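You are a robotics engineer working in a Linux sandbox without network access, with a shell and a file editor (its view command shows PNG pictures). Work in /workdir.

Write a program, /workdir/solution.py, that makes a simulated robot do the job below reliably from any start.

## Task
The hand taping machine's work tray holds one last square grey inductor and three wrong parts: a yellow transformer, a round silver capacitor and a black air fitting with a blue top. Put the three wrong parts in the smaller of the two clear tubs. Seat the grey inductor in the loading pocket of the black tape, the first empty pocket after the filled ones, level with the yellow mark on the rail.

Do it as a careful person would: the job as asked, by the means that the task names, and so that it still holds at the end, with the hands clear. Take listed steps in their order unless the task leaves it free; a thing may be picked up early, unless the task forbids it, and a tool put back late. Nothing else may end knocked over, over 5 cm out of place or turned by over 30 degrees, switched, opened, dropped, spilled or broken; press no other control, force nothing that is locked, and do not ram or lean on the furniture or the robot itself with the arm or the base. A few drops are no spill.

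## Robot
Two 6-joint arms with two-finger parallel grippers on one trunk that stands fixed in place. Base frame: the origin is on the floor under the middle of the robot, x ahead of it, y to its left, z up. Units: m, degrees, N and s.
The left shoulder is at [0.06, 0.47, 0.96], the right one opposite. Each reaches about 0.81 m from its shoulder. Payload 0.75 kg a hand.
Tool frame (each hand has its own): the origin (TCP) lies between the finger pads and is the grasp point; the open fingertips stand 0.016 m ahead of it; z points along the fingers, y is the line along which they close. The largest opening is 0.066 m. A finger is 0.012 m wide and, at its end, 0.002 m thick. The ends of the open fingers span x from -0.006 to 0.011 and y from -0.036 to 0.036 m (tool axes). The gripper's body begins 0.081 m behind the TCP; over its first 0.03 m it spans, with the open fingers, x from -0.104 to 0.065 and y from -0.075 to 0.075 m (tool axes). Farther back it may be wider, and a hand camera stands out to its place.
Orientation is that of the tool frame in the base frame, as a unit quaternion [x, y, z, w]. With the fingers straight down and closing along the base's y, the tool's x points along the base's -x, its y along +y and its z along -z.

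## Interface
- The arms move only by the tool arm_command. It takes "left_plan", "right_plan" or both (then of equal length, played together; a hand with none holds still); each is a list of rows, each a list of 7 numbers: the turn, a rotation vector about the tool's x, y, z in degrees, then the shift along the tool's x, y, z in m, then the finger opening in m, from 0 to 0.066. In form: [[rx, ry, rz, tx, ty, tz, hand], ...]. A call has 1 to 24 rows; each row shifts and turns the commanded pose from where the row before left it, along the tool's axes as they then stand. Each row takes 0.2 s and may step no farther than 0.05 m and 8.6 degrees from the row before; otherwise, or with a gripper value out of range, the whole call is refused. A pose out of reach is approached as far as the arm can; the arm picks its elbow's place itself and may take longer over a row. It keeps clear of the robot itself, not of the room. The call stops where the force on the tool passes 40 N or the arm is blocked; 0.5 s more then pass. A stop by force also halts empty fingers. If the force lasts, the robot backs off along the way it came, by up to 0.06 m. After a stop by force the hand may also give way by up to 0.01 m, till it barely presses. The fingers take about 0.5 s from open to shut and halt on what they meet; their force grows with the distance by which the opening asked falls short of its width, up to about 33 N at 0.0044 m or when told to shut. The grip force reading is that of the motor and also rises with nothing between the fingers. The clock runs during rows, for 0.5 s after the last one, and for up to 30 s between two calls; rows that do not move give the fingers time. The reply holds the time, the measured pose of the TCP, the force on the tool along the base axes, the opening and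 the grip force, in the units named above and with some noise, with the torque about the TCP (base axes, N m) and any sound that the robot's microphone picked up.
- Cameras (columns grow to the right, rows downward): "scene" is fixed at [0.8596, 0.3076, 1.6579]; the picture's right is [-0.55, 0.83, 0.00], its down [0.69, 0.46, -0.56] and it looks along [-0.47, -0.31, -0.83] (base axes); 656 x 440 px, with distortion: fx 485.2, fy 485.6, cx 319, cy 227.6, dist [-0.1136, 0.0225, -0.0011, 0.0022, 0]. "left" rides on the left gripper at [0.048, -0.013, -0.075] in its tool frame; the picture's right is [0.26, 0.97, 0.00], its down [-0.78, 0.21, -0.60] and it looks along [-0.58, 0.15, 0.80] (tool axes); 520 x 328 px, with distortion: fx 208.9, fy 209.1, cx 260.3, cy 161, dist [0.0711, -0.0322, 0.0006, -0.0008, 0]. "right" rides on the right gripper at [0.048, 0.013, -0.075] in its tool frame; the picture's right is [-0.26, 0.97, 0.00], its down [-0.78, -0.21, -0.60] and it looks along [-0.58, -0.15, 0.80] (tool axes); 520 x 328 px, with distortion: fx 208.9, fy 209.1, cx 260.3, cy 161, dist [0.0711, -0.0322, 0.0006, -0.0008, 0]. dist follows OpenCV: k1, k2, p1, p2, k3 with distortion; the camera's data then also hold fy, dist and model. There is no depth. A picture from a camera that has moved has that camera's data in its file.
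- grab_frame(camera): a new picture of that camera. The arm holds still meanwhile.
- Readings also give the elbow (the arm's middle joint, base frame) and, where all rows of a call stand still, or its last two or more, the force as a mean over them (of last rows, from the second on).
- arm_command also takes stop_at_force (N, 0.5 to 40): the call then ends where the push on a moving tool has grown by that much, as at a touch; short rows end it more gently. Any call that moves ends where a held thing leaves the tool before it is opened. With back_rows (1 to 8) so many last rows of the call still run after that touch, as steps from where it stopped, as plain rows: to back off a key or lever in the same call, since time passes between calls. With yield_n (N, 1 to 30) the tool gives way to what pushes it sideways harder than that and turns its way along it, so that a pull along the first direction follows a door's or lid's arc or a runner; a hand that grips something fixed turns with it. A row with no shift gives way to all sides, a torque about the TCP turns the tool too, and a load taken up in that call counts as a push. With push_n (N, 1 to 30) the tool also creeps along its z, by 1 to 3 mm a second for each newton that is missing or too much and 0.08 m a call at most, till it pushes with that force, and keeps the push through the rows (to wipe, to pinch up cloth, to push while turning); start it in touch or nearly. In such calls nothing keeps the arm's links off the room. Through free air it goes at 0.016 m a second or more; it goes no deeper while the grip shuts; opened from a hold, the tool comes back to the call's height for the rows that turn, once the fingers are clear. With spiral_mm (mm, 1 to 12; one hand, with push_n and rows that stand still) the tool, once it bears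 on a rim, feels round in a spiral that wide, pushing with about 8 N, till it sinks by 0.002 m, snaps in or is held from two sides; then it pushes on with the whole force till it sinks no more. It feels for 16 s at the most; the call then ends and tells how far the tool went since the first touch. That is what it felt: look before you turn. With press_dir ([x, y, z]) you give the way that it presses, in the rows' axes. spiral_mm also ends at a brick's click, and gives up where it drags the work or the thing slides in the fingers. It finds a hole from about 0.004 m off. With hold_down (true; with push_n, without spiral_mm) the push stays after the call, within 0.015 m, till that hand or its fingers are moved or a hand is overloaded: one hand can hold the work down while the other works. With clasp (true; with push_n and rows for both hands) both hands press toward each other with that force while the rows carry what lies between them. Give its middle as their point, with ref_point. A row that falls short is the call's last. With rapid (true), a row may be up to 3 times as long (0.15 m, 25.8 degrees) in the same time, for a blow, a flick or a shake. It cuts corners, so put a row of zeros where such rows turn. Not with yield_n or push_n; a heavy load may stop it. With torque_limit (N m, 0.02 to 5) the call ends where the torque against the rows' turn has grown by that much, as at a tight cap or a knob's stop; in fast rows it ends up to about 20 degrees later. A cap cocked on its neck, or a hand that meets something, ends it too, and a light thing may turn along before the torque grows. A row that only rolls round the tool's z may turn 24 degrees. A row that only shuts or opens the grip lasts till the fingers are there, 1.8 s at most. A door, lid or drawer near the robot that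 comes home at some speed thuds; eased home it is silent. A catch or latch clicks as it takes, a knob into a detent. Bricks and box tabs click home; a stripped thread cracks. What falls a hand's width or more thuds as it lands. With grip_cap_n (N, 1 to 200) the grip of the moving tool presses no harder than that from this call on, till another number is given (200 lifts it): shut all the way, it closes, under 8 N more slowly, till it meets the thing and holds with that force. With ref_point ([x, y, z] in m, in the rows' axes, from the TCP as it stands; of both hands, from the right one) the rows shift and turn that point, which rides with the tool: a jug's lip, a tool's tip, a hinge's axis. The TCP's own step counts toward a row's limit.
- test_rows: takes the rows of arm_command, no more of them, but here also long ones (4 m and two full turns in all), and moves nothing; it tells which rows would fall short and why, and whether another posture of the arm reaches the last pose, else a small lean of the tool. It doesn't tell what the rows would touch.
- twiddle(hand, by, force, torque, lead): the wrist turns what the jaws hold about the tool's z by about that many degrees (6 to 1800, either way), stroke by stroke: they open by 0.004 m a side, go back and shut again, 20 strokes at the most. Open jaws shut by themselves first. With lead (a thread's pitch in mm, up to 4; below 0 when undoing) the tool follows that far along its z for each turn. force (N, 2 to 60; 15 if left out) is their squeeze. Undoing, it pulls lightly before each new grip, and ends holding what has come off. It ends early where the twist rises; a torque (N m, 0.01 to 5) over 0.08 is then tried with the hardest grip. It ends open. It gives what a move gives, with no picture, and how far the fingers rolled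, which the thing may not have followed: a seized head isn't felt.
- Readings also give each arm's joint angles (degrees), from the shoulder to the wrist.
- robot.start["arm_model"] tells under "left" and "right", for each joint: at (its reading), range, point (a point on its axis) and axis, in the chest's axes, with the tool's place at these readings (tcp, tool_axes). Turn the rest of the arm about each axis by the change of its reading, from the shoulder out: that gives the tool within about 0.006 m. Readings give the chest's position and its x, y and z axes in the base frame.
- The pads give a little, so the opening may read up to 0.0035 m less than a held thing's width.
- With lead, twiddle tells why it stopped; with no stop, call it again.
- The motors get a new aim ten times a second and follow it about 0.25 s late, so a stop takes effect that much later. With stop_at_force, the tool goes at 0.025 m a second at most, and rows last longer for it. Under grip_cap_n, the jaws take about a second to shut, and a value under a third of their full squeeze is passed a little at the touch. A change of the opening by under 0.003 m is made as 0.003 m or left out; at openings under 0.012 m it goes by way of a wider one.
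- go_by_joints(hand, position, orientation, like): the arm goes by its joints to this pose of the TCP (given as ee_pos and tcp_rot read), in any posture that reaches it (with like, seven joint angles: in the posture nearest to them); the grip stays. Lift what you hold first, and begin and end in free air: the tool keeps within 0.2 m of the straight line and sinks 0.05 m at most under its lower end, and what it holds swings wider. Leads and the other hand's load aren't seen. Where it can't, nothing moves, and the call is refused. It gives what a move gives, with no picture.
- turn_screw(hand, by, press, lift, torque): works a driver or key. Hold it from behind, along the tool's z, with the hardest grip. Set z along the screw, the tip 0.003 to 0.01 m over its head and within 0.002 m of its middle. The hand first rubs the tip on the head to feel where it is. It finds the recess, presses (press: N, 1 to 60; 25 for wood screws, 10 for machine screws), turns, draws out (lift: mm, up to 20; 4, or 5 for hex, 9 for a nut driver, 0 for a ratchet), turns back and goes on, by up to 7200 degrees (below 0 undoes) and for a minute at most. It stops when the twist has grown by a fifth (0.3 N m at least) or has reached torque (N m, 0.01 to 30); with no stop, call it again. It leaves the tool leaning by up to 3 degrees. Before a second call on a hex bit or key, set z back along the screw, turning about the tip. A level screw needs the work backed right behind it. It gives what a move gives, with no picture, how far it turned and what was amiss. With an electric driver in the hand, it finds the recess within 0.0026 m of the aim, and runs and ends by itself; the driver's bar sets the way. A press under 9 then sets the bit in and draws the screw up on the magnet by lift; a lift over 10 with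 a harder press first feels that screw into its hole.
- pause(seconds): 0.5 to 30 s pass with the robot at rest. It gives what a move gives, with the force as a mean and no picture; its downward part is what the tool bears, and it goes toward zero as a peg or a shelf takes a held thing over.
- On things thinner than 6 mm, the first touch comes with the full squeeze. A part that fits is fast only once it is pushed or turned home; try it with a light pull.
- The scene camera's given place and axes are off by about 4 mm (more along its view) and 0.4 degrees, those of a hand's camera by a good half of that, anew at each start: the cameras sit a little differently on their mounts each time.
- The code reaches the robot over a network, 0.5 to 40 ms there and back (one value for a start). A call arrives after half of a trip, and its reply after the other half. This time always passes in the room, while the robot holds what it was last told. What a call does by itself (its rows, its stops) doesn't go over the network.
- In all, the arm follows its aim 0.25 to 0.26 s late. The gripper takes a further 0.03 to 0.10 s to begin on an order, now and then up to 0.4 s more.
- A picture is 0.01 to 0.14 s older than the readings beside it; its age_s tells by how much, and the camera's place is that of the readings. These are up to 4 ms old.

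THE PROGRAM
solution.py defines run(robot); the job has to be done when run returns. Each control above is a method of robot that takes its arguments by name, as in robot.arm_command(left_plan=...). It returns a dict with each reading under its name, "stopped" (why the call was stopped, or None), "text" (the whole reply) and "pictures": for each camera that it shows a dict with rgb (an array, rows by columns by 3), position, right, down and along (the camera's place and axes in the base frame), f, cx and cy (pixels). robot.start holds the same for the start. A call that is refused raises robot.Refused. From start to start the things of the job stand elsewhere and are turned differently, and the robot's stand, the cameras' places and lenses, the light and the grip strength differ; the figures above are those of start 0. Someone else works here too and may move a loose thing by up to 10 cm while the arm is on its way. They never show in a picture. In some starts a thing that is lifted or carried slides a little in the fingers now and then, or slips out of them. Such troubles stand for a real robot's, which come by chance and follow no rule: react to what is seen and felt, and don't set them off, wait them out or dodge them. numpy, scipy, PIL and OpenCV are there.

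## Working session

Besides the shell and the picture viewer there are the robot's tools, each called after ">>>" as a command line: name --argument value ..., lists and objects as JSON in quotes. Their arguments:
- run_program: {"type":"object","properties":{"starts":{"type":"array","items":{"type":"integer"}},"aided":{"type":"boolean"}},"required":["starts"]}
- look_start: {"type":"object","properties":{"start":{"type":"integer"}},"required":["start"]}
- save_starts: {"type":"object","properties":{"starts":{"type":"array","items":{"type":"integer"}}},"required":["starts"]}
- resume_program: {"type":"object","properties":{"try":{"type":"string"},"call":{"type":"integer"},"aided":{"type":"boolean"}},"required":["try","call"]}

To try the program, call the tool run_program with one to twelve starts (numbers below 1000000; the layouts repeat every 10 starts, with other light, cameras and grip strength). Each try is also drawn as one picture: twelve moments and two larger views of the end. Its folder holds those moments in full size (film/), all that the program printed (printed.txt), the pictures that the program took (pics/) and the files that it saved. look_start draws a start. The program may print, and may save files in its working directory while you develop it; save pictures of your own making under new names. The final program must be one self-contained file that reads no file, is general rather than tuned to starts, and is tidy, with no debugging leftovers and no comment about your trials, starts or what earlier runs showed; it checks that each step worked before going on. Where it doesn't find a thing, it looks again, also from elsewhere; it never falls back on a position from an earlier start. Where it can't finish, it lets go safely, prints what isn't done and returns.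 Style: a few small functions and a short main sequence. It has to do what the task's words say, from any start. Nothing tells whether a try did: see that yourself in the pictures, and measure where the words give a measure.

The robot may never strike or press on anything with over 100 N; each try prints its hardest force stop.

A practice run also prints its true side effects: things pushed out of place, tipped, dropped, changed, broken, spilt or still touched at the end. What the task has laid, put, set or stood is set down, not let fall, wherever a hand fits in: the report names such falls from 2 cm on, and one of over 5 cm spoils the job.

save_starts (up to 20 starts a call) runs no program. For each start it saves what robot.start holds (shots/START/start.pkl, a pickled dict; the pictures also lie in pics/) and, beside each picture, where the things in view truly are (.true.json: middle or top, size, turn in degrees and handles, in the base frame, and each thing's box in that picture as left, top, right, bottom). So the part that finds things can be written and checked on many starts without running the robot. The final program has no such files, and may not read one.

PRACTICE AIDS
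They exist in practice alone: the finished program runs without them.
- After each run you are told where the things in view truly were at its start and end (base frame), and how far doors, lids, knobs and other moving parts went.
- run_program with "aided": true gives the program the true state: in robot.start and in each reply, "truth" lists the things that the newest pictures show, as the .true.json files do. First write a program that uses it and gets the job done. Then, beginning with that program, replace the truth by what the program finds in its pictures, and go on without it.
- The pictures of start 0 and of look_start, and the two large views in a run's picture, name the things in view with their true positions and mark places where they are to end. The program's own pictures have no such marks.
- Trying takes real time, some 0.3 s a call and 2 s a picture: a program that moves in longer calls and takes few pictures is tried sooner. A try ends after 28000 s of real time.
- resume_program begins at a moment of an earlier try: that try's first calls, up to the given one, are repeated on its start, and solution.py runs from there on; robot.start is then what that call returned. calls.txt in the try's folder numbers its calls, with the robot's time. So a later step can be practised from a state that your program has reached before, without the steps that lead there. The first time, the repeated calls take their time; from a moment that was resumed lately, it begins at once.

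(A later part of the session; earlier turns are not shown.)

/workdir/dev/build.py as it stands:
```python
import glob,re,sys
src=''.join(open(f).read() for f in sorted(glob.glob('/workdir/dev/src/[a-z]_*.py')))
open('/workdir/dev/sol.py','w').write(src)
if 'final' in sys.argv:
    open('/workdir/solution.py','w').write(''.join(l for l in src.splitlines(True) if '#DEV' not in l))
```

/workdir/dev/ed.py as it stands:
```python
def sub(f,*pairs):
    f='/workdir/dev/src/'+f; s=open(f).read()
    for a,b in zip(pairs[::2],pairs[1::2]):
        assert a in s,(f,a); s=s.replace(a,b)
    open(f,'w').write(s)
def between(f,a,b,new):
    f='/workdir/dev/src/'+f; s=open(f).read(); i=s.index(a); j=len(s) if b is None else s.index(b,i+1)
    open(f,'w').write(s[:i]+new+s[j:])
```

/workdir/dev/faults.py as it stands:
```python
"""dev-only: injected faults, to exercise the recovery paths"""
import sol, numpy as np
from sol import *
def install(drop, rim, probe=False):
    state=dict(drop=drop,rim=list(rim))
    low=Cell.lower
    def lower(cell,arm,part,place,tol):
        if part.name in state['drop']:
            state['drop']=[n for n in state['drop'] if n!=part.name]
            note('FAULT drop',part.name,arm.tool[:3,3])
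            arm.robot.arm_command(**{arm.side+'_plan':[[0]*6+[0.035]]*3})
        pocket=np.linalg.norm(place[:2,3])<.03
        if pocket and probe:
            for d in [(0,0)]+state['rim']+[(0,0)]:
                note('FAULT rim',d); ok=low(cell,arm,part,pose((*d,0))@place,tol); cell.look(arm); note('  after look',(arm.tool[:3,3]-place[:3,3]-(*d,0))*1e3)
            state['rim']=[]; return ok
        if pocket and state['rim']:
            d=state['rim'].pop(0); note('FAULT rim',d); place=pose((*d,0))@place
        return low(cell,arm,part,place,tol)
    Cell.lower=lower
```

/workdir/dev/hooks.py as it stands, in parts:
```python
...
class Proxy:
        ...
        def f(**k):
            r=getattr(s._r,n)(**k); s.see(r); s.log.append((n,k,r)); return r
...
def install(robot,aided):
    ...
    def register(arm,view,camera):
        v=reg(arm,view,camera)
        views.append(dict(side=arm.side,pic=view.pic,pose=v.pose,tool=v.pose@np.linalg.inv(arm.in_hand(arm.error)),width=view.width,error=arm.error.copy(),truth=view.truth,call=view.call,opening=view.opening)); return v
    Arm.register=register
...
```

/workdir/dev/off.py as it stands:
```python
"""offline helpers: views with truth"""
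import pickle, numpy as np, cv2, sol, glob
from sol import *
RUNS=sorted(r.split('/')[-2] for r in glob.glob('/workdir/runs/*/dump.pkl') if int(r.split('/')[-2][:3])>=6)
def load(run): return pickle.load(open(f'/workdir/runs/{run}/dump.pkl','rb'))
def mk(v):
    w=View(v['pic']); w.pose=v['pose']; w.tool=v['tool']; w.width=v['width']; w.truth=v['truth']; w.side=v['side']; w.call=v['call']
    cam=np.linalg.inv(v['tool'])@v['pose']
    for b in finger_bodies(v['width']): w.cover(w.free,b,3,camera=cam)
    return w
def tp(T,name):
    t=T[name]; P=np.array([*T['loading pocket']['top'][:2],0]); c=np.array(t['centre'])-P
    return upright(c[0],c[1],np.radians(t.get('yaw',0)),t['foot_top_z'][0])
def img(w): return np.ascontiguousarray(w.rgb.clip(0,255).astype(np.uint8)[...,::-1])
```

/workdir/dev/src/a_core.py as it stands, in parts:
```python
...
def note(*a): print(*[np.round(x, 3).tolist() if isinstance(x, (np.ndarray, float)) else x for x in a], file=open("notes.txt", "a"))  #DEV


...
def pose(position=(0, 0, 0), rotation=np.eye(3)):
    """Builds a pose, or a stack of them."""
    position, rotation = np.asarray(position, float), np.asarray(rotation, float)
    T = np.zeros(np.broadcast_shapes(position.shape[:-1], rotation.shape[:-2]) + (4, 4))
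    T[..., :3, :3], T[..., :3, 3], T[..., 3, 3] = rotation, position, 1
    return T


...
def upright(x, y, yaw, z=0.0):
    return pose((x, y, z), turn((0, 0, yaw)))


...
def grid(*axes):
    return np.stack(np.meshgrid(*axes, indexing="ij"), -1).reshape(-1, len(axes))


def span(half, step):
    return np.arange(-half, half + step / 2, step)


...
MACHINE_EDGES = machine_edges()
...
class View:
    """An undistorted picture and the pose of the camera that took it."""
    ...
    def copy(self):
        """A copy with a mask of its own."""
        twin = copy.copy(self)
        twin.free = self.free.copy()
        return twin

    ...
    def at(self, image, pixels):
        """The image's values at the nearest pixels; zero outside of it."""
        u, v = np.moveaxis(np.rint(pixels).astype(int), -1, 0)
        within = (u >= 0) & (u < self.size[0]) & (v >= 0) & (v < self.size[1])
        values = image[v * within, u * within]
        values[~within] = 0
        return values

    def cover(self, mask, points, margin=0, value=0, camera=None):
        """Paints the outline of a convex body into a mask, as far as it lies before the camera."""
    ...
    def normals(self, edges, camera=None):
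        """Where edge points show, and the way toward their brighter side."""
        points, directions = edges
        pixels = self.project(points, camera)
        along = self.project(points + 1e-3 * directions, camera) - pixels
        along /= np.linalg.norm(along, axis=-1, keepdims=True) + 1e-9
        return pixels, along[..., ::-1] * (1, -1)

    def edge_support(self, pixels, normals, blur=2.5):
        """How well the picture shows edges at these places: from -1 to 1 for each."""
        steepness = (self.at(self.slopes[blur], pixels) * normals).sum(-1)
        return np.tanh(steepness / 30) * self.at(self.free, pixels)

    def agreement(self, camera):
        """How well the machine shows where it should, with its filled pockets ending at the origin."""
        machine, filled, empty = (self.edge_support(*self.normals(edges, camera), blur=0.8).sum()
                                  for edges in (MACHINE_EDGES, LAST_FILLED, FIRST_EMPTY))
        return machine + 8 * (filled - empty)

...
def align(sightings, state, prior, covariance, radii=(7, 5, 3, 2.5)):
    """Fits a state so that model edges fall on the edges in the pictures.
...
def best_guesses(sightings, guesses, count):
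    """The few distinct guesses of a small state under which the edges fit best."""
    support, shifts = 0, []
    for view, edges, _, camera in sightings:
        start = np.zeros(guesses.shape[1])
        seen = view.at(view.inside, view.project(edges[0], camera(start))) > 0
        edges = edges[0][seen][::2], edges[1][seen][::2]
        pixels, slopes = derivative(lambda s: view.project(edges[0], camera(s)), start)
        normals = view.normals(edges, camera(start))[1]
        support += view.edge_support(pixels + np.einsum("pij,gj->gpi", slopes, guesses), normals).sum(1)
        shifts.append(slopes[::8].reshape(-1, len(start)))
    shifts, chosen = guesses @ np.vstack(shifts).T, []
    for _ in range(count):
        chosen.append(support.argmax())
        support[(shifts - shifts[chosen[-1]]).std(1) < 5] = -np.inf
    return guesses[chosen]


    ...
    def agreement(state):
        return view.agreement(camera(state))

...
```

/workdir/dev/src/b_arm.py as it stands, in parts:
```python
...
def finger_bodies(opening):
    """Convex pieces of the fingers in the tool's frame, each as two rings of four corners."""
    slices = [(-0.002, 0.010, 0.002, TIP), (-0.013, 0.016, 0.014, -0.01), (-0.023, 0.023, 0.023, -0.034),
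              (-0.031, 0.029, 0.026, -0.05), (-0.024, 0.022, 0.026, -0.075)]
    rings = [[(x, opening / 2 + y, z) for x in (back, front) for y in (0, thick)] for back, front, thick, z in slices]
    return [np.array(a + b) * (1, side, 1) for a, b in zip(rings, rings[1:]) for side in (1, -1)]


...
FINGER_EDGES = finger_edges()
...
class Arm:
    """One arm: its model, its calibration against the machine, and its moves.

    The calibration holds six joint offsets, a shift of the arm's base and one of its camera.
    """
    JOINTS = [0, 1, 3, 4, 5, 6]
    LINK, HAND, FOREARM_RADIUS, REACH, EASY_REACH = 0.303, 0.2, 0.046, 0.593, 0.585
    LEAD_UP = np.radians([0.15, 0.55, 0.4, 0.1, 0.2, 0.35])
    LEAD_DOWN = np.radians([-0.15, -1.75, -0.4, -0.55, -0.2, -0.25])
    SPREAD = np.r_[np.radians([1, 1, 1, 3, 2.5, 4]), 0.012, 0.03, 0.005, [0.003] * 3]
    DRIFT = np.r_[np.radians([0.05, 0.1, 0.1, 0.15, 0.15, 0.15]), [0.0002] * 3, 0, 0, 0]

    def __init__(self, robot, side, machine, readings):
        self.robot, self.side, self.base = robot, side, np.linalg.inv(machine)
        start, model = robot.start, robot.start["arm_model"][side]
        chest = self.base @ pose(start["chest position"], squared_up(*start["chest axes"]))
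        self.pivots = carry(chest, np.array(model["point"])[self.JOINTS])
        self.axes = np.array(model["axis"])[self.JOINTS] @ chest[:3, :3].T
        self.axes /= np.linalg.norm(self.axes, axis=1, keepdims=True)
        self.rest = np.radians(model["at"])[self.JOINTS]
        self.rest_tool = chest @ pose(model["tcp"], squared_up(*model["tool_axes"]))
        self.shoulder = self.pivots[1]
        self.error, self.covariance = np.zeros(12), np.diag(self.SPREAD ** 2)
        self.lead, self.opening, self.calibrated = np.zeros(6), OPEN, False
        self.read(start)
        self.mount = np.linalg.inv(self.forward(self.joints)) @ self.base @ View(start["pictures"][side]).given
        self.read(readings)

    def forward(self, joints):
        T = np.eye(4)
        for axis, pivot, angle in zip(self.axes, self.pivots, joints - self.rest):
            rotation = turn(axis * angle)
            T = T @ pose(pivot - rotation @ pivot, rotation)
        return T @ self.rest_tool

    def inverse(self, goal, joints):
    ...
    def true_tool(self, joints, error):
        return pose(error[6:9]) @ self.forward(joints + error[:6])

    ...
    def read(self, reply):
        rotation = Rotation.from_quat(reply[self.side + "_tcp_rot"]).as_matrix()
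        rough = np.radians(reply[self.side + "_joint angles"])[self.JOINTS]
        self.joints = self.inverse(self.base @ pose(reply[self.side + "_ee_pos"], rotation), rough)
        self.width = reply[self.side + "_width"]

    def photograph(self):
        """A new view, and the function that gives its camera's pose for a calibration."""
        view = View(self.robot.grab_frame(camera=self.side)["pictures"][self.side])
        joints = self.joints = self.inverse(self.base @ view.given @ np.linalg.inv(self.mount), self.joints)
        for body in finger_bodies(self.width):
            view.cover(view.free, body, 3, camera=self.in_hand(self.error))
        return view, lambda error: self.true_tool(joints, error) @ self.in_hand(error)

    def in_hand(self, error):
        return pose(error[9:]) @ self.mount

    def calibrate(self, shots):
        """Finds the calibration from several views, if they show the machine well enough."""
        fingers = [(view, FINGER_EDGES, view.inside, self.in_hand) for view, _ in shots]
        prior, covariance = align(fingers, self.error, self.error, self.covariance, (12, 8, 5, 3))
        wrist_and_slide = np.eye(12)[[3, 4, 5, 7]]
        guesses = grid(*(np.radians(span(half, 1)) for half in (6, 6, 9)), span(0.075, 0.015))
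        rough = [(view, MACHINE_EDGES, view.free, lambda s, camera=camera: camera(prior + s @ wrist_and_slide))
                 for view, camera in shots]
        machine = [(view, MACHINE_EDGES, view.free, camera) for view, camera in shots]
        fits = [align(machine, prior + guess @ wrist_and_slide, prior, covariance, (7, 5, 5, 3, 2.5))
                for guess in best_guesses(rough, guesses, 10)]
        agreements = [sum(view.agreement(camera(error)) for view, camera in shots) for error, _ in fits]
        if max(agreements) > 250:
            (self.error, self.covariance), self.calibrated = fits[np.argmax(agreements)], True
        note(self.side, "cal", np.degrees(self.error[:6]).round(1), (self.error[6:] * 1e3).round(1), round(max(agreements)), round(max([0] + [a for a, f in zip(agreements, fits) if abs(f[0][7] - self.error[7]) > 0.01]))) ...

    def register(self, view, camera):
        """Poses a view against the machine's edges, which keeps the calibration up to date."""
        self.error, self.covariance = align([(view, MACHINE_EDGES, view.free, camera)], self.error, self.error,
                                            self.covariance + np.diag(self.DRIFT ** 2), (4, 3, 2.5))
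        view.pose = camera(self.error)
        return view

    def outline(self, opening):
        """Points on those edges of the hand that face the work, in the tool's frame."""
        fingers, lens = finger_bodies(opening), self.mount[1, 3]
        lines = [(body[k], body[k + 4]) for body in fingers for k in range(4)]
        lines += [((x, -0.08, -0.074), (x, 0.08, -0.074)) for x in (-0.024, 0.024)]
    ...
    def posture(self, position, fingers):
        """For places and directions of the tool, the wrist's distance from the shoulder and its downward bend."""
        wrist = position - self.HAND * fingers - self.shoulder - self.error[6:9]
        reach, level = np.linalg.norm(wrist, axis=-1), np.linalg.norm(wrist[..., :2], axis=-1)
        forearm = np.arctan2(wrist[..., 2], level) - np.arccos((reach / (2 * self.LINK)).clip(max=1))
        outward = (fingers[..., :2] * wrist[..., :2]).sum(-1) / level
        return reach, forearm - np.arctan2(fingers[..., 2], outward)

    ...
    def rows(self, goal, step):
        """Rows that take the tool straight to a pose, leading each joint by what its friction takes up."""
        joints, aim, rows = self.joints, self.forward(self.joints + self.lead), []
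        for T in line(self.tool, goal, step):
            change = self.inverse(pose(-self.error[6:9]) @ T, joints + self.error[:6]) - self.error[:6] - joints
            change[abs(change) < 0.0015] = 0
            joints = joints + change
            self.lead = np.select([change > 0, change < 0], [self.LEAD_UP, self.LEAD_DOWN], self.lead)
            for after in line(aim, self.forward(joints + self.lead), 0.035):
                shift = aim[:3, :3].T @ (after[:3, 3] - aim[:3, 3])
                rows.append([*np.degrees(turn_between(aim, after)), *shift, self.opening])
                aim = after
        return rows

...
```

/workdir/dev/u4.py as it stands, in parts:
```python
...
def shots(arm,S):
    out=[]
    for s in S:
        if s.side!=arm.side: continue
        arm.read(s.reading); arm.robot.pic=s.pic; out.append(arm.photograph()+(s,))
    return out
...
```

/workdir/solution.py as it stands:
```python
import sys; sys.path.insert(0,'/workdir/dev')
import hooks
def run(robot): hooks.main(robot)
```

```bash
cd /workdir/dev; cat w4.py | head -30; cat y9.py; cat show.sh; cat x3.py; ls /workdir /workdir/* | head -80
```

```text
from off import *
import sys
NAMES=('transformer','capacitor','air fitting','inductor')
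def centre(T,n): return np.array(T[n]['centre'])-np.array([*T['loading pocket']['top'][:2],0])
def crop(w,c,half=.02,size=116):
    p=w.project(c); d=np.linalg.norm(c-w.pose[:3,3]); s=half*w.focal[0]/((c-w.pose[:3,3])@w.pose[:3,2])/(size/2)
    M=np.array([[s,0,p[0]-s*(size-1)/2],[0,s,p[1]-s*(size-1)/2]])
    return cv2.warpAffine(img(w),M,(size,size),flags=cv2.INTER_CUBIC|cv2.WARP_INVERSE_MAP),M
if __name__=='__main__':
  rows={(n,k):[] for n in NAMES for k in (0,1)}
  for run in RUNS:
    V=[mk(v) for v in load(run)['views']]
    for n in NAMES:
        c=centre(V[7].truth,n)
        ok=[w for w in V[:8] if w.at(cv2.erode(w.free,np.ones((9,9))),w.project(c[None]))[0]]
        w=min(ok,key=lambda w:np.linalg.norm(c-w.pose[:3,3])); rows[n,0].append(crop(w,c)[0])
        w=min([w for w in V[8:] if w.width>.028],key=lambda w:abs(np.linalg.norm(centre(w.truth,n)-w.tool[:3,3])-.04)+(np.linalg.norm(centre(w.truth,n)-c)>.003)*.02); rows[n,1].append(crop(w,centre(w.truth,n))[0])
  cv2.imwrite('/tmp/a.png',np.vstack([np.hstack(r) for r in rows.values()]))
from w4 import *
import multiprocessing as mp,geo,time
def work(key):
    if isinstance(key,str): D=load(key); st=D['start']; P=D['views'][-1]['truth']['loading pocket']['top']
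    else: st=geo.start(key); P=geo.truth(key)['loading pocket']['top']
    v=View(st['pictures']['scene']); t=time.time(); locate_machine(v); M=upright(*v.state[:3])
    f=sorted(v.fits,reverse=True)
    e=(M[:2,3]-P[:2])*1e3
    return (key,*e,np.degrees(v.state[2]),v.state[3]*1e3,f[0][0],f[0][0]-[a for a,x,y in f if abs(y-M[1,3])>.02][0],time.time()-t)
if __name__=='__main__':
    with mp.Pool(2) as pool: r=pool.map(work,[r for r in RUNS if r>='010']+list(range(20)),1)
    A=np.array([x[1:] for x in r]); np.set_printoptions(precision=1,suppress=True,linewidth=200)
    print(len(r),'x y yaw z agree margin t'); print(A.mean(0),A.std(0),A.min(0),A.max(0),sep='\n')
    for x in r:
        if max(abs(x[1]),abs(x[2]))>18 or x[5]<260 or x[6]<25: print(x[0],np.array(x[1:]))
#!/bin/bash
for r in "$@"; do echo "== $r"; cut -c1-170 /workdir/runs/$r/notes.txt | tr '\n' '~' | sed 's/~  / /g; s/settle //g; s/, /,/g' | tr '~' '\n'; done
from off import *
import sys,re
for run in (sys.argv[1:] or RUNS):
    D=load(run)
    for i,(n,k,r) in enumerate(D['log'],1):
        for l in r['text'].split('\n'):
            if not re.match(r'(time|left_|right_|chest|stops so far|stopped in|left joints|right joints|picture|Picture)',l) and n!='grab_frame': print(run,i,n,l[:170])
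/workdir/solution.py

/workdir:
dev
pics
runs
shots
solution.py
start0

/workdir/dev:
__pycache__
all.pkl
all2.pkl
armlib.py
ba0.py
build.py
bundle.pkl
dv.py
ed.py
edge.py
err.pkl
exp1.py
faults.py
geo.py
hooks.py
kin.py
lay.py
mont.py
off.py
show.sh
sol.py
src
src_013
src_014
stub.py
t1.py
t2.py
t3.py
t4.py
t5.py
t6.py
t7.py
t8.py
u1.py
u10.py
u11.py
u2.py
u3.py
u4.py
u5.py
u6.py
u7.py
u7b.py
u8.py
u9.py
v1.py
w1.py
w10.py
w2.py
w3.py
w4.py
w5.py
w6.py
w7.py
w8.py
w9.py
x1.py
x10.py
x11.py
x12.py
x13.py
x14.py
x15.py
x16.py
x17.py
x18.py
x19.py
x2.py
x3.py
```

```bash
cd /workdir/dev; python3 build.py; cat off.py; grep -h " cal " /workdir/runs/01[0-7]*/notes.txt /workdir/runs/*/*/notes.txt 2>/dev/null | head -100; ls /workdir/runs | tail -50
```

```text
"""offline helpers: views with truth"""
import pickle, numpy as np, cv2, sol, glob
from sol import *
RUNS=sorted(r.split('/')[-2] for r in glob.glob('/workdir/runs/*/dump.pkl') if int(r.split('/')[-2][:3])>=6)
def load(run): return pickle.load(open(f'/workdir/runs/{run}/dump.pkl','rb'))
def mk(v):
    w=View(v['pic']); w.pose=v['pose']; w.tool=v['tool']; w.width=v['width']; w.truth=v['truth']; w.side=v['side']; w.call=v['call']
    cam=np.linalg.inv(v['tool'])@v['pose']
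    for b in finger_bodies(v['width']): w.cover(w.free,b,3,camera=cam)
    return w
def tp(T,name):
    t=T[name]; P=np.array([*T['loading pocket']['top'][:2],0]); c=np.array(t['centre'])-P
    return upright(c[0],c[1],np.radians(t.get('yaw',0)),t['foot_top_z'][0])
def img(w): return np.ascontiguousarray(w.rgb.clip(0,255).astype(np.uint8)[...,::-1])
left cal [1.3, 0.9, -0.4, -3.6, -0.0, 1.9] [-2.7, -2.7, 4.7, -2.6, -0.3, 2.8] 754 704
right cal [0.3, 0.4, -0.5, -1.5, 0.5, -0.8] [-4.6, 0.3, 1.7, -0.9, -3.6, 3.3] 585 467
left cal [-0.1, -0.1, 0.2, 2.8, -1.3, 0.4] [-3.5, 7.0, 2.6, -2.6, -0.1, 1.4] 914 809
right cal [-0.1, 0.7, -0.7, -2.4, 2.8, 1.8] [-4.4, 7.7, 2.5, 0.8, -2.5, 1.8] 522 402
left cal [-0.1, 1.0, -0.4, -0.1, 0.8, 1.9] [2.1, -4.7, 7.1, 1.4, -2.5, -3.7] 860 821
right cal [-0.7, 0.1, -0.7, 3.0, -0.6, -1.0] [-3.8, -5.6, -0.3, -0.3, -0.6, -5.7] 646 545
left cal [0.8, 0.5, -0.2, -1.7, -0.1, 7.0] [5.3, -7.5, 3.8, -0.6, -0.2, -1.0] 880 846
right cal [-0.8, -0.1, 0.5, 2.5, -3.2, 0.9] [-4.7, -11.2, 1.7, 0.8, 1.4, -2.2] 612 496
left cal [1.3, 0.9, -0.5, -3.5, -0.0, 1.9] [-2.2, -2.4, 4.7, -2.6, -0.3, 2.8] 756 714
right cal [0.2, 0.5, -0.6, -1.4, 0.4, -1.0] [-6.0, 0.0, 2.1, -0.9, -3.6, 3.4] 594 476
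left cal [-0.3, 0.0, 0.1, 3.0, -1.3, 0.3] [-4.2, 7.2, 2.9, -2.6, -0.1, 1.4] 904 809
right cal [0.1, 0.7, -0.6, -2.4, 2.8, 2.0] [-2.3, 6.0, 3.1, 0.8, -2.4, 1.7] 541 423
left cal [-0.3, 0.8, -0.5, 0.3, 1.1, 1.6] [2.7, -4.9, 7.0, 1.3, -2.5, -3.7] 838 809
right cal [-0.9, 0.8, -1.7, 2.8, -0.3, -1.0] [-7.5, -5.7, 0.1, -0.3, -0.6, -5.6] 599 509
left cal [0.7, 0.3, -0.1, -1.6, -0.1, 6.9] [5.6, -8.6, 3.9, -0.6, -0.2, -1.0] 874 834
right cal [-1.1, -0.1, 0.3, 2.6, -2.9, 0.6] [-6.1, -7.4, 2.5, 0.8, 1.4, -2.2] 642 507
left cal [-0.4, -0.2, 0.3, 1.2, -1.1, 2.0] [-3.5, -5.3, 1.8, 0.9, 1.5, -0.6] 878 806
right cal [0.2, 0.3, -0.5, -0.3, -0.5, 2.4] [-2.8, -3.6, 1.0, 0.2, -0.9, 0.6] 597 465
left cal [-0.4, -0.2, 0.5, 2.9, -1.5, 0.6] [1.9, 1.8, 3.3, 1.9, 0.4, -1.6] 884 802
right cal [0.1, 0.3, -0.3, -2.7, 2.4, 1.8] [4.3, 3.0, -1.2, -2.4, 2.0, 0.4] 537 417
left cal [-0.6, 0.4, -0.2, 1.0, 0.0, -0.2] [-0.8, 0.2, 4.8, 1.5, -0.9, -2.2] 866 793
right cal [0.6, 1.0, -1.8, -1.3, 3.1, 3.3] [7.6, 2.5, 1.6, -0.8, 1.5, 1.4] 572 446
left cal [-0.3, 0.5, -0.2, 0.8, 0.2, -2.9] [-2.4, -9.5, 3.6, -1.6, -0.4, 0.6] 851 761
right cal [-0.0, 0.1, -0.3, -0.2, -0.3, -0.2] [-5.4, -9.6, 1.3, 2.0, 3.4, -4.3] 656 525
left cal [0.1, 0.6, -0.5, -0.3, -0.1, -0.6] [-5.2, -6.0, 5.0, 2.1, -0.2, 0.5] 820 757
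right cal [0.1, 0.6, -1.6, -0.5, 0.1, -2.7] [-9.6, -5.9, -2.6, -1.6, -0.1, 4.9] 569 465
left cal [0.6, 0.7, 0.3, -2.2, -0.7, -1.4] [-3.9, 10.1, 6.1, -1.5, -0.7, 1.4] 783 706
right cal [-2.2, -0.1, -0.5, 7.3, 0.9, 0.7] [-1.2, 5.1, 0.1, -0.8, 0.7, -2.4] 645 543
left cal [0.3, 0.3, -0.1, -1.8, -0.0, 6.7] [-2.7, -2.7, 2.7, 1.5, -2.7, -1.2] 904 870
right cal [-0.8, -0.2, 0.3, 2.4, -2.4, 0.6] [-7.5, 0.6, 2.5, 0.8, -1.4, -2.8] 608 497
left cal [0.4, -0.0, 0.8, -3.3, -0.0, 2.3] [-5.3, -7.2, 4.1, 2.7, -1.8, -6.0] 869 799
right cal [-0.6, 0.4, -0.2, 3.2, 0.7, 3.9] [2.3, -3.8, 3.1, -0.3, 0.7, 0.1] 620 501
left cal [1.1, 0.8, -0.5, -3.6, 0.6, 1.8] [-6.8, -80.9, 4.0, -2.6, 2.7, 1.3] 934 774
right cal [0.1, 1.2, -1.3, -1.9, 0.3, -1.0] [-15.5, -75.1, 2.7, 3.5, -0.1, -3.8] 571 470
left cal [0.3, 0.4, 0.1, 0.1, 0.9, 2.0] [-2.9, 0.7, 4.8, -3.1, 0.4, 4.1] 943 825
right cal [-1.3, 1.0, -1.5, 2.7, -1.5, -1.4] [-22.6, -5.2, -0.6, 1.6, 0.8, -2.9] 656 545
left cal [-1.0, -0.0, 0.2, 2.8, -1.4, 0.5] [-13.9, 2.1, 3.6, -1.5, 1.3, 3.8] 991 852
right cal [0.6, 0.5, -0.6, -2.4, 2.8, 1.9] [-1.8, 3.9, 1.0, -1.4, -0.8, 2.5] 563 440
left cal [-0.1, -0.3, 0.2, 1.4, 0.4, 0.0] [2.5, 6.2, 0.7, 1.0, -0.6, -0.2] 907 780
right cal [0.1, 0.5, -0.4, -1.1, 1.9, 3.2] [1.9, 7.7, 2.4, 2.3, -0.2, -0.9] 616 492
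left cal [0.8, 0.0, 0.1, -1.6, -0.1, 6.6] [-3.5, -3.7, 2.7, -3.9, 0.2, 4.0] 915 843
right cal [-1.1, -0.3, 0.1, 2.2, -2.3, 1.1] [-15.4, -0.7, -0.0, -0.1, 1.0, -1.7] 644 520
left cal [0.3, -0.4, 0.5, 1.3, -1.0, 2.1] [-3.9, 0.5, 1.6, 0.4, -0.7, -2.2] 956 843
right cal [-0.6, 0.2, -0.1, -0.1, -0.7, 2.6] [-15.5, 3.5, 2.6, 2.8, 0.6, -2.0] 618 496
left cal [0.7, 0.8, -0.1, -2.4, -0.1, -1.3] [2.5, 0.9, 5.3, -0.7, 3.2, 1.6] 804 729
right cal [-2.1, 0.2, -0.9, 7.1, 1.0, 0.8] [3.4, -5.0, -0.4, 1.4, 0.4, -1.3] 606 502
left cal [0.6, 0.7, -0.8, -3.4, 0.6, 1.4] [-8.2, -1.9, 2.0, 0.6, 2.7, -0.7] 880 749
right cal [0.9, 0.3, -0.5, -1.8, 0.6, -0.9] [-1.6, 3.1, 1.2, 0.3, 0.5, -4.5] 596 488
left cal [0.2, 0.6, 0.3, -0.5, -1.1, 0.1] [-6.1, 1.7, 7.2, 1.7, -0.4, -1.1] 927 839
right cal [0.5, 0.3, 0.2, -0.4, -1.4, -2.3] [-3.4, -0.7, 3.6, -3.6, 1.4, 1.1] 590 493
left cal [-0.6, -0.2, 0.3, 1.3, -1.1, 2.3] [-15.5, -1.2, 2.1, -2.0, 1.2, 0.3] 976 830
right cal [0.6, 0.1, -0.1, -0.2, -0.7, 2.4] [-9.7, -2.1, 2.1, 0.9, 0.1, -2.7] 630 513
left cal [0.6, 0.3, -0.3, -1.7, 0.4, 7.2] [-1.5, 1.6, 1.8, 0.1, 2.8, 3.5] 944 839
right cal [-0.9, -0.3, 0.4, 2.3, -2.6, 0.9] [-9.3, 4.5, 2.0, -3.7, -0.9, 2.6] 627 497
left cal [2.1, -0.5, 1.0, -3.4, 1.2, 3.6] [10.4, 1.6, 12.3, 2.0, 0.2, 6.0] 837 764
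right cal [-1.1, -0.4, 0.1, 2.9, 1.1, 4.1] [4.9, 4.0, -0.6, 0.4, -1.8, -0.0] 616 493
left cal [-0.2, 0.5, 0.2, -0.0, 0.6, 2.0] [-8.9, -3.6, 5.3, 2.2, 0.4, -0.9] 934 822
right cal [-0.6, 0.0, -0.1, 3.0, -1.5, -1.3] [-13.3, -6.2, 1.9, -2.4, -1.1, -0.0] 703 600
left cal [0.1, -0.1, 0.3, -0.6, -0.5, -0.0] [-1.1, 2.9, 1.6, -0.0, 1.2, -1.1] 898 755
right cal [0.3, -0.3, 0.2, -0.5, -0.9, -2.9] [0.5, 4.9, -0.2, -0.8, -0.8, 1.3] 649 546
left cal [0.9, 1.0, -0.7, -3.6, 0.5, 1.6] [-10.7, -5.4, 3.5, -0.9, 2.6, 5.7] 911 786
right cal [0.4, 0.6, -0.6, -1.6, 0.4, -0.9] [-11.0, -1.1, 1.3, -2.8, 0.0, -2.0] 656 536
left cal [0.4, -0.3, -0.2, -1.7, 0.8, 6.8] [-13.9, -7.3, -1.3, -0.1, 1.4, -2.1] 1017 880
right cal [-0.8, -0.2, 0.4, 2.5, -2.7, 0.7] [-21.8, -3.3, 3.3, 4.4, 0.3, -5.4] 667 548
left cal [-0.0, 0.3, -0.3, -1.4, 0.1, 6.9] [-16.1, -13.4, 3.1, 0.7, 2.2, -0.5] 990 894
right cal [-0.7, -0.4, 0.2, 2.4, -2.2, 0.6] [-16.2, -9.1, 0.2, 0.8, 0.1, -1.6] 658 536
005_start2
005_start7
006_start5
007_start1
007_start5
007_start8
008_start10
008_start12
008_start13
008_start14
008_start16
008_start17
008_start19
008_start21
009_start10
009_start13
010_start10
010_start13
010_start21
010_start8
011_start10
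011_start13
011_start21
011_start8
012_start8
013_start22
013_start23
013_start24
013_start25
013_start26
013_start27
013_start28
013_start29
014_start30
014_start31
014_start33
014_start34
014_start38
015_start32
015_start37
015_start40
016_start36
016_start42
016_start48
017_start39
017_start41
017_start46
017_start50
017_start58
017_start68
```

```bash
cd /workdir/dev; time timeout 570 python3 y9.py
```

```text
53 x y yaw z agree margin t
[ -4.2   0.3  -0.    2.1 430.2  97.5  16.1]
[ 4.7  4.7  0.3  3.6 63.  29.4  1.9]
[-13.1 -13.   -0.6  -4.4 298.8  15.8  12.7]
[  3.   11.8   0.6  10.9 548.4 155.4  19.3]
3 [-12.9   4.    0.    3.3 298.8  15.8  14.4]
real	7m10.459s
user	12m53.930s
sys	1m11.667s
```

```bash
cd /workdir/dev; cp -r src src_017; cat > /tmp/e.py <<'EOF'
import sys; sys.path.insert(0,'/workdir/dev')
from ed import *
sub('a_core.py',
'''    def edge_support(self, pixels, normals, blur=2.5):
        """How well the picture shows edges at these places: from -1 to 1 for each."""
        steepness = (self.at(self.slopes[blur], pixels) * normals).sum(-1)
        return np.tanh(steepness / 30) * self.at(self.free, pixels)
''',
'''    def edge_support(self, pixels, normals, blur=2.5, mask=None):
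        """How well the picture shows edges at these places: from -1 to 1 for each."""
        steepness = (self.at(self.slopes[blur], pixels) * normals).sum(-1)
        return np.tanh(steepness / 30) * self.at(self.free if mask is None else mask, pixels)
''',
'''    for view, edges, _, camera in sightings:
        start = np.zeros(guesses.shape[1])''','''    for view, edges, mask, camera in sightings:
        start = np.zeros(guesses.shape[1])''',
'''        support += view.edge_support(pixels + np.einsum("pij,gj->gpi", slopes, guesses), normals).sum(1)
''','''        moved = (pixels + np.tensordot(some, slopes, (1, 2)) for some in np.array_split(guesses, 20))
        support += np.concatenate([view.edge_support(places, normals, mask=mask).sum(1) for places in moved])
''')
sub('b_arm.py',
'''    The calibration holds six joint offsets, a shift of the arm's base and one of its camera.
''','''    The calibration holds six joint offsets and a shift of the arm's base.
''',
'''np.radians([1, 1, 1, 3, 2.5, 4]), 0.012, 0.03, 0.005, [0.003] * 3]''','''np.radians([1, 1, 1, 3, 2.5, 4]), 0.012, 0.04, 0.005]''',
'''[0.0002] * 3, 0, 0, 0]''','''[0.0002] * 3]''',
'''np.zeros(12), np.diag(self.SPREAD ** 2)''','''np.zeros(9), np.diag(self.SPREAD ** 2)''',
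'''        self.mount = np.linalg.inv(self.forward(self.joints)) @ self.base @ View(start["pictures"][side]).given
''','''        self.given_mount = np.linalg.inv(self.forward(self.joints)) @ self.base @ View(start["pictures"][side]).given
        self.mount = self.given_mount
''',
'pose(error[6:9]) @ self.forward','pose(error[6:]) @ self.forward',
'- self.shoulder - self.error[6:9]','- self.shoulder - self.error[6:]',
'pose(-self.error[6:9])','pose(-self.error[6:])')
between('b_arm.py','    def photograph(self):','    def register(self',
'''    def photograph(self):
        """A new view, and the function that gives its camera's pose for a calibration."""
        view = View(self.robot.grab_frame(camera=self.side)["pictures"][self.side])
        joints = self.joints = self.inverse(self.base @ view.given @ np.linalg.inv(self.given_mount), self.joints)
        self.hide_fingers(view)
        return view, lambda error: self.true_tool(joints, error) @ self.mount

    def hide_fingers(self, view):
        view.free = view.inside.copy()
        for body in finger_bodies(self.width):
            view.cover(view.free, body, 3, camera=self.mount)

    def find_mount(self, views):
        """Finds how the camera really sits on the hand, from where the open fingers show."""
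        fingers = [(view, FINGER_EDGES, view.inside, lambda shift: pose(shift) @ self.given_mount) for view in views]
        guess, = best_guesses(fingers, grid(*[span(0.012, 0.001)] * 3), 1)
        shift, _ = align(fingers, guess, np.zeros(3), 0.003 ** 2 * np.eye(3), (4, 3, 2.5))
        note(self.side, "mount", (shift * 1e3).round(1), round(np.mean([v.edge_support(*v.normals(FINGER_EDGES, pose(shift) @ self.given_mount), 0.8, v.inside).mean() for v in views]), 2))  #DEV
        self.mount = pose(shift) @ self.given_mount
        for view in views:
            self.hide_fingers(view)

    def calibrate(self, shots):
        """Finds the calibration from several views, if they show the machine well enough."""
        self.find_mount([view for view, _ in shots])
        wrist_and_slide = np.eye(9)[[3, 4, 5, 7]]
        guesses = grid(*(np.radians(span(half, 1)) for half in (9, 7, 10)), span(0.105, 0.015))
        rough = [(view, MACHINE_EDGES, view.free, lambda guess, camera=camera: camera(guess @ wrist_and_slide))
                 for view, camera in shots]
        machine = [(view, MACHINE_EDGES, view.free, camera) for view, camera in shots]
        fits = [align(machine, guess @ wrist_and_slide, self.error, self.covariance, (7, 5, 5, 3, 2.5))
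                for guess in best_guesses(rough, guesses, 12)]
        agreements = [sum(view.agreement(camera(error)) for view, camera in shots) for error, _ in fits]
        if max(agreements) > 250:
            (self.error, self.covariance), self.calibrated = fits[np.argmax(agreements)], True
        note(self.side, "cal", np.degrees(self.error[:6]).round(1), (self.error[6:] * 1e3).round(1), round(max(agreements)), round(max([0] + [a for a, f in zip(agreements, fits) if abs(f[0][7] - self.error[7]) > 0.01])), int(np.argmax(np.array(agreements) > max(agreements) - 10)))  #DEV

''')
EOF
python3 /tmp/e.py; sed -i 's/np.linalg.inv(arm.in_hand(arm.error))/np.linalg.inv(arm.mount)/' hooks.py; python3 build.py; grep -n "in_hand(\|error\[9\|6:9" src/*.py hooks.py faults.py
cat > z1.py <<'EOF'
"""replay the survey pictures through the new calibration"""
from off import *
import multiprocessing as mp,time,sys
np.set_printoptions(precision=1,suppress=True,linewidth=200)
def work(run):
    D=load(run); out=[run]; t=time.time()
    sol.note=lambda *a: out.append(' '.join(str(x) for x in a))
    P=D['views'][-1]['truth']['loading pocket']['top']
    M=upright(P[0]-.004,P[1]+.005,0)
    for side in ('left','right'):
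        vs=[v for v in D['views'][:10] if v['side']==side]
        class R:
            start=D['start']; q=[v['pic'] for v in vs]
            def grab_frame(s,camera): return dict(pictures={camera:s.q.pop(0)})
        arm=Arm(R(),side,M,D['start']); shots=[]
        for v in vs:
            r=[x[2] for x in D['log'][:v['call']] if x[0]=='arm_command'][-1]; arm.read(r); shots.append(arm.photograph())
        arm.calibrate(shots)
        d=[np.linalg.norm(arm.true_tool(arm.joints,arm.error)[:3,3]-vs[-1]['tool'][:3,3])*1e3]
        out.append('dtool %.1f'%d[0])
    return ' | '.join(out)+' %.0fs'%(time.time()-t)
if __name__=='__main__':
    with mp.Pool(2) as pool:
        for l in pool.imap(work,[r for r in RUNS if r>='013'],1): print(l,flush=True)
EOF
OMP_NUM_THREADS=1 timeout 560 python3 z1.py
```

```text
013_start22 | left mount [ 0.9  1.5 -0.6] 0.88 | left cal [-0.1 -0.2  0.3  1.2 -1.   2. ] [-4.4  5.6  1.7] 935 847 0 | dtool 0.5 | right mount [ 0.2 -0.9  0.6] 0.82 | right cal [-0.1  0.3 -0.5 -0.3 -0.5  2.4] [-7.8  7.2  0.9] 623 474 0 | dtool 0.5 12s
013_start23 | left mount [ 1.8  0.4 -1.6] 0.85 | left cal [-0.7 -0.2  0.6  2.9 -1.5  0.6] [-4.5  6.7  3.3] 943 830 0 | dtool 0.6 | right mount [-2.4  2.   0.3] 0.86 | right cal [ 0.4  0.3 -0.3 -2.7  2.4  1.8] [ 2.6  7.9 -1.1] 528 412 0 | dtool 0.8 12s
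013_start24 | left mount [ 1.4 -0.9 -2.2] 0.87 | left cal [-0.5  0.3 -0.1  1.   0.1 -0.1] [-3.8  5.3  4.6] 915 823 2 | dtool 0.5 | right mount [-0.7  1.5  1.3] 0.88 | right cal [ 0.5  1.  -1.8 -1.3  3.1  3.3] [2.9 7.7 1.3] 568 455 0 | dtool 0.7 13s
013_start25 | left mount [-1.6 -0.4  0.6] 0.87 | left cal [-0.3  0.4 -0.2  0.8  0.2 -2.9] [-3.7  6.5  3.4] 881 769 0 | dtool 0.3 | right mount [ 2.   3.4 -4.3] 0.87 | right cal [ 0.   0.1 -0.3 -0.2 -0.3 -0.2] [-5.9  6.3  1.2] 658 522 0 | dtool 0.4 13s
013_start26 | left mount [ 2.1 -0.2  0.5] 0.81 | left cal [ 0.   0.6 -0.5 -0.4 -0.1 -0.5] [-5.5  3.7  4.8] 886 792 0 | dtool 0.4 | right mount [-1.6 -0.1  4.8] 0.83 | right cal [ 0.3  0.6 -1.6 -0.5  0.1 -2.7] [-8.1  3.9 -2.5] 584 472 0 | dtool 1.1 13s
013_start27 | left mount [-1.5 -0.7  1.4] 0.86 | left cal [ 0.7  0.7  0.3 -2.2 -0.7 -1.5] [-3.5  4.5  6.1] 824 704 0 | dtool 0.4 | right mount [-0.8  0.7 -2.4] 0.84 | right cal [-2.3 -0.2 -0.5  7.3  0.9  0.7] [-2.6 -0.5  0. ] 632 536 0 | dtool 0.3 13s
013_start28 | left mount [ 1.5 -2.7 -1.3] 0.91 | left cal [ 0.5  0.3 -0.1 -1.8 -0.   6.7] [-3.5  3.7  2.7] 950 899 1 | dtool 0.1 | right mount [ 0.8 -1.4 -2.7] 0.86 | right cal [-1.  -0.2  0.3  2.4 -2.5  0.6] [-11.5   7.    2.6] 605 498 0 | dtool 0.5 13s
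013_start29 | left mount [ 2.7 -1.8 -6. ] 0.88 | left cal [ 1.1  0.   0.7 -3.3 -0.   2.3] [1.  1.8 4.3] 912 806 2 | dtool 0.3 | right mount [-0.3  0.7  0.1] 0.87 | right cal [-1.2  0.3 -0.2  3.1  0.7  3.9] [-2.4  5.   2.7] 618 499 0 | dtool 0.7 13s
014_start30 | left mount [-2.6  2.7  1.3] 0.89 | left cal [ 0.9  0.8 -0.6 -3.6  0.6  1.8] [-2.9  1.   4. ] 931 764 0 | dtool 0.5 | right mount [ 3.5 -0.1 -3.8] 0.88 | right cal [ 0.3  1.2 -1.3 -1.9  0.3 -1.1] [-8.5  6.8  2.6] 576 462 0 | dtool 0.8 10s
014_start31 | left mount [-3.1  0.4  4.2] 0.9 | left cal [0.1 0.4 0.1 0.1 0.9 2. ] [1.  5.5 4.9] 928 824 1 | dtool 0.9 | right mount [ 1.6  0.8 -3. ] 0.86 | right cal [-1.1  1.  -1.5  2.7 -1.5 -1.4] [-15.1  -0.4  -0.4] 643 533 0 | dtool 1.8 11s
014_start33 | left mount [-1.5  1.3  3.8] 0.86 | left cal [-0.9  0.   0.2  2.8 -1.4  0.5] [-6.6  6.5  3.7] 1004 857 0 | dtool 0.3 | right mount [-1.4 -0.8  2.4] 0.86 | right cal [ 0.5  0.5 -0.6 -2.4  2.8  1.9] [4.2 8.2 1.3] 566 444 0 | dtool 0.4 9s
014_start34 | left mount [ 1.  -0.6 -0.1] 0.87 | left cal [-0.  -0.3  0.2  1.4  0.4  0. ] [1.6 6.8 0.7] 911 783 1 | dtool 1.4 | right mount [ 2.3 -0.2 -0.9] 0.86 | right cal [ 0.1  0.5 -0.4 -1.1  1.9  3.2] [0.6 8.4 2.8] 659 494 0 | dtool 0.3 9s
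014_start38 | left mount [-3.9  0.2  4. ] 0.86 | left cal [ 0.5  0.   0.1 -1.7 -0.1  6.6] [-2.9  3.   2.6] 898 830 1 | dtool 0.4 | right mount [-0.1  1.  -1.7] 0.87 | right cal [-0.9 -0.3  0.1  2.2 -2.3  1.1] [-11.4   6.3   0.2] 630 521 0 | dtool 0.7 9s
015_start32 | left mount [ 0.4 -0.7 -2.2] 0.88 | left cal [-0.2 -0.4  0.5  1.3 -1.   2.1] [-3.3  4.6  1.6] 948 836 1 | dtool 0.6 | right mount [ 2.8  0.6 -2. ] 0.83 | right cal [-0.1  0.2 -0.1 -0.1 -0.7  2.6] [-6.5  7.7  2.8] 624 504 0 | dtool 0.6 9s
015_start37 | left mount [-0.8  3.2  1.6] 0.82 | left cal [ 0.7  0.7 -0.1 -2.4 -0.1 -1.3] [-2.9  5.3  5.1] 815 730 0 | dtool 0.9 | right mount [ 1.4  0.4 -1.3] 0.89 | right cal [-2.1  0.1 -0.9  7.1  1.   0.8] [-3.2 -0.7 -0.5] 603 499 0 | dtool 0.6 9s
015_start40 | left mount [ 0.5  2.7 -0.7] 0.85 | left cal [ 0.9  0.8 -0.9 -3.4  0.6  1.4] [-4.8  3.   2.2] 885 752 2 | dtool 0.4 | right mount [ 0.3  0.5 -4.5] 0.85 | right cal [ 0.6  0.2 -0.5 -1.8  0.7 -0.9] [-3.1  7.9  0.9] 585 481 0 | dtool 0.1 9s
016_start36 | left mount [ 1.7 -0.4 -0.9] 0.87 | left cal [ 0.6  0.4  0.6 -0.5 -1.3  0.3] [-2.4  6.1  8. ] 942 841 0 | dtool 1.6 | right mount [-3.6  1.4  1.2] 0.87 | right cal [ 0.3  0.3  0.1 -0.3 -1.4 -2.3] [-5.   3.3  3.3] 586 480 0 | dtool 1.5 9s
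016_start42 | left mount [-2.   1.2  0.3] 0.87 | left cal [-0.3 -0.2  0.3  1.4 -1.1  2.2] [-4.6  6.   2.1] 951 812 1 | dtool 0.5 | right mount [ 0.9  0.1 -2.6] 0.82 | right cal [ 0.2  0.1 -0.1 -0.2 -0.7  2.4] [-4.6  5.1  2.1] 624 508 0 | dtool 0.4 9s
016_start48 | left mount [0.1 2.8 3.5] 0.89 | left cal [ 0.5  0.3 -0.3 -1.7  0.4  7.2] [-3.   3.3  1.8] 963 857 0 | dtool 0.3 | right mount [-3.7 -0.9  2.7] 0.84 | right cal [-0.9 -0.3  0.5  2.3 -2.6  0.9] [-10.8   6.5   2.6] 598 496 0 | dtool 1.0 9s
017_start39 | left mount [ 6.6  2.3 -4.2] 0.84 | left cal [ 0.9  0.3  0.1 -3.3  0.5  2.1] [-0.6  2.5  3.4] 898 749 0 | dtool 10.6 | right mount [ 0.4 -1.8 -0. ] 0.86 | right cal [-1.1 -0.4  0.1  2.9  1.1  4.2] [-0.6  6.3 -0.8] 615 500 0 | dtool 0.3 9s
017_start41 | left mount [ 2.1  0.4 -0.9] 0.87 | left cal [-0.   0.5  0.2  0.   0.6  1.9] [-0.5  5.7  5.6] 974 841 1 | dtool 0.6 | right mount [-2.4 -1.1 -0. ] 0.87 | right cal [-0.8  0.  -0.1  3.  -1.4 -1.3] [-8.1  3.   1.7] 696 594 0 | dtool 0.4 9s
017_start46 | left mount [-0.   1.2 -1.1] 0.87 | left cal [ 0.4 -0.1  0.2 -0.6 -0.5 -0. ] [-2.6  5.7  1.7] 908 752 0 | dtool 0.3 | right mount [-0.8 -0.8  1.3] 0.87 | right cal [ 0.  -0.3  0.2 -0.4 -0.9 -2.8] [-5.9  7.6 -0.3] 653 551 0 | dtool 0.3 9s
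017_start50 | left mount [-0.9  2.6  5.7] 0.84 | left cal [ 0.9  1.  -0.7 -3.6  0.5  1.5] [-5.1  2.3  3.5] 940 804 0 | dtool 0.4 | right mount [-2.8  0.  -2. ] 0.88 | right cal [ 0.4  0.6 -0.7 -1.5  0.4 -0.9] [-4.   6.3  1. ] 627 509 0 | dtool 0.3 9s
017_start58 | left mount [-0.1  1.4 -2.2] 0.86 | left cal [ 0.6 -0.2 -0.2 -1.7  0.8  6.8] [-1.2  2.2 -1.2] 1009 920 0 | dtool 0.4 | right mount [ 4.4  0.3 -5.4] 0.87 | right cal [-1.  -0.1  0.4  2.5 -2.6  0.7] [-11.5   6.6   3.1] 673 550 0 | dtool 1.4 9s
017_start68 | left mount [ 0.7  2.2 -0.5] 0.86 | left cal [ 0.4  0.4 -0.3 -1.4  0.   6.9] [-4.1  4.2  3.2] 1003 928 0 | dtool 0.4 | right mount [ 0.8  0.1 -1.5] 0.87 | right cal [-1.1 -0.4  0.2  2.4 -2.2  0.6] [-11.7   8.3   0.2] 654 535 0 | dtool 0.6 9s
```

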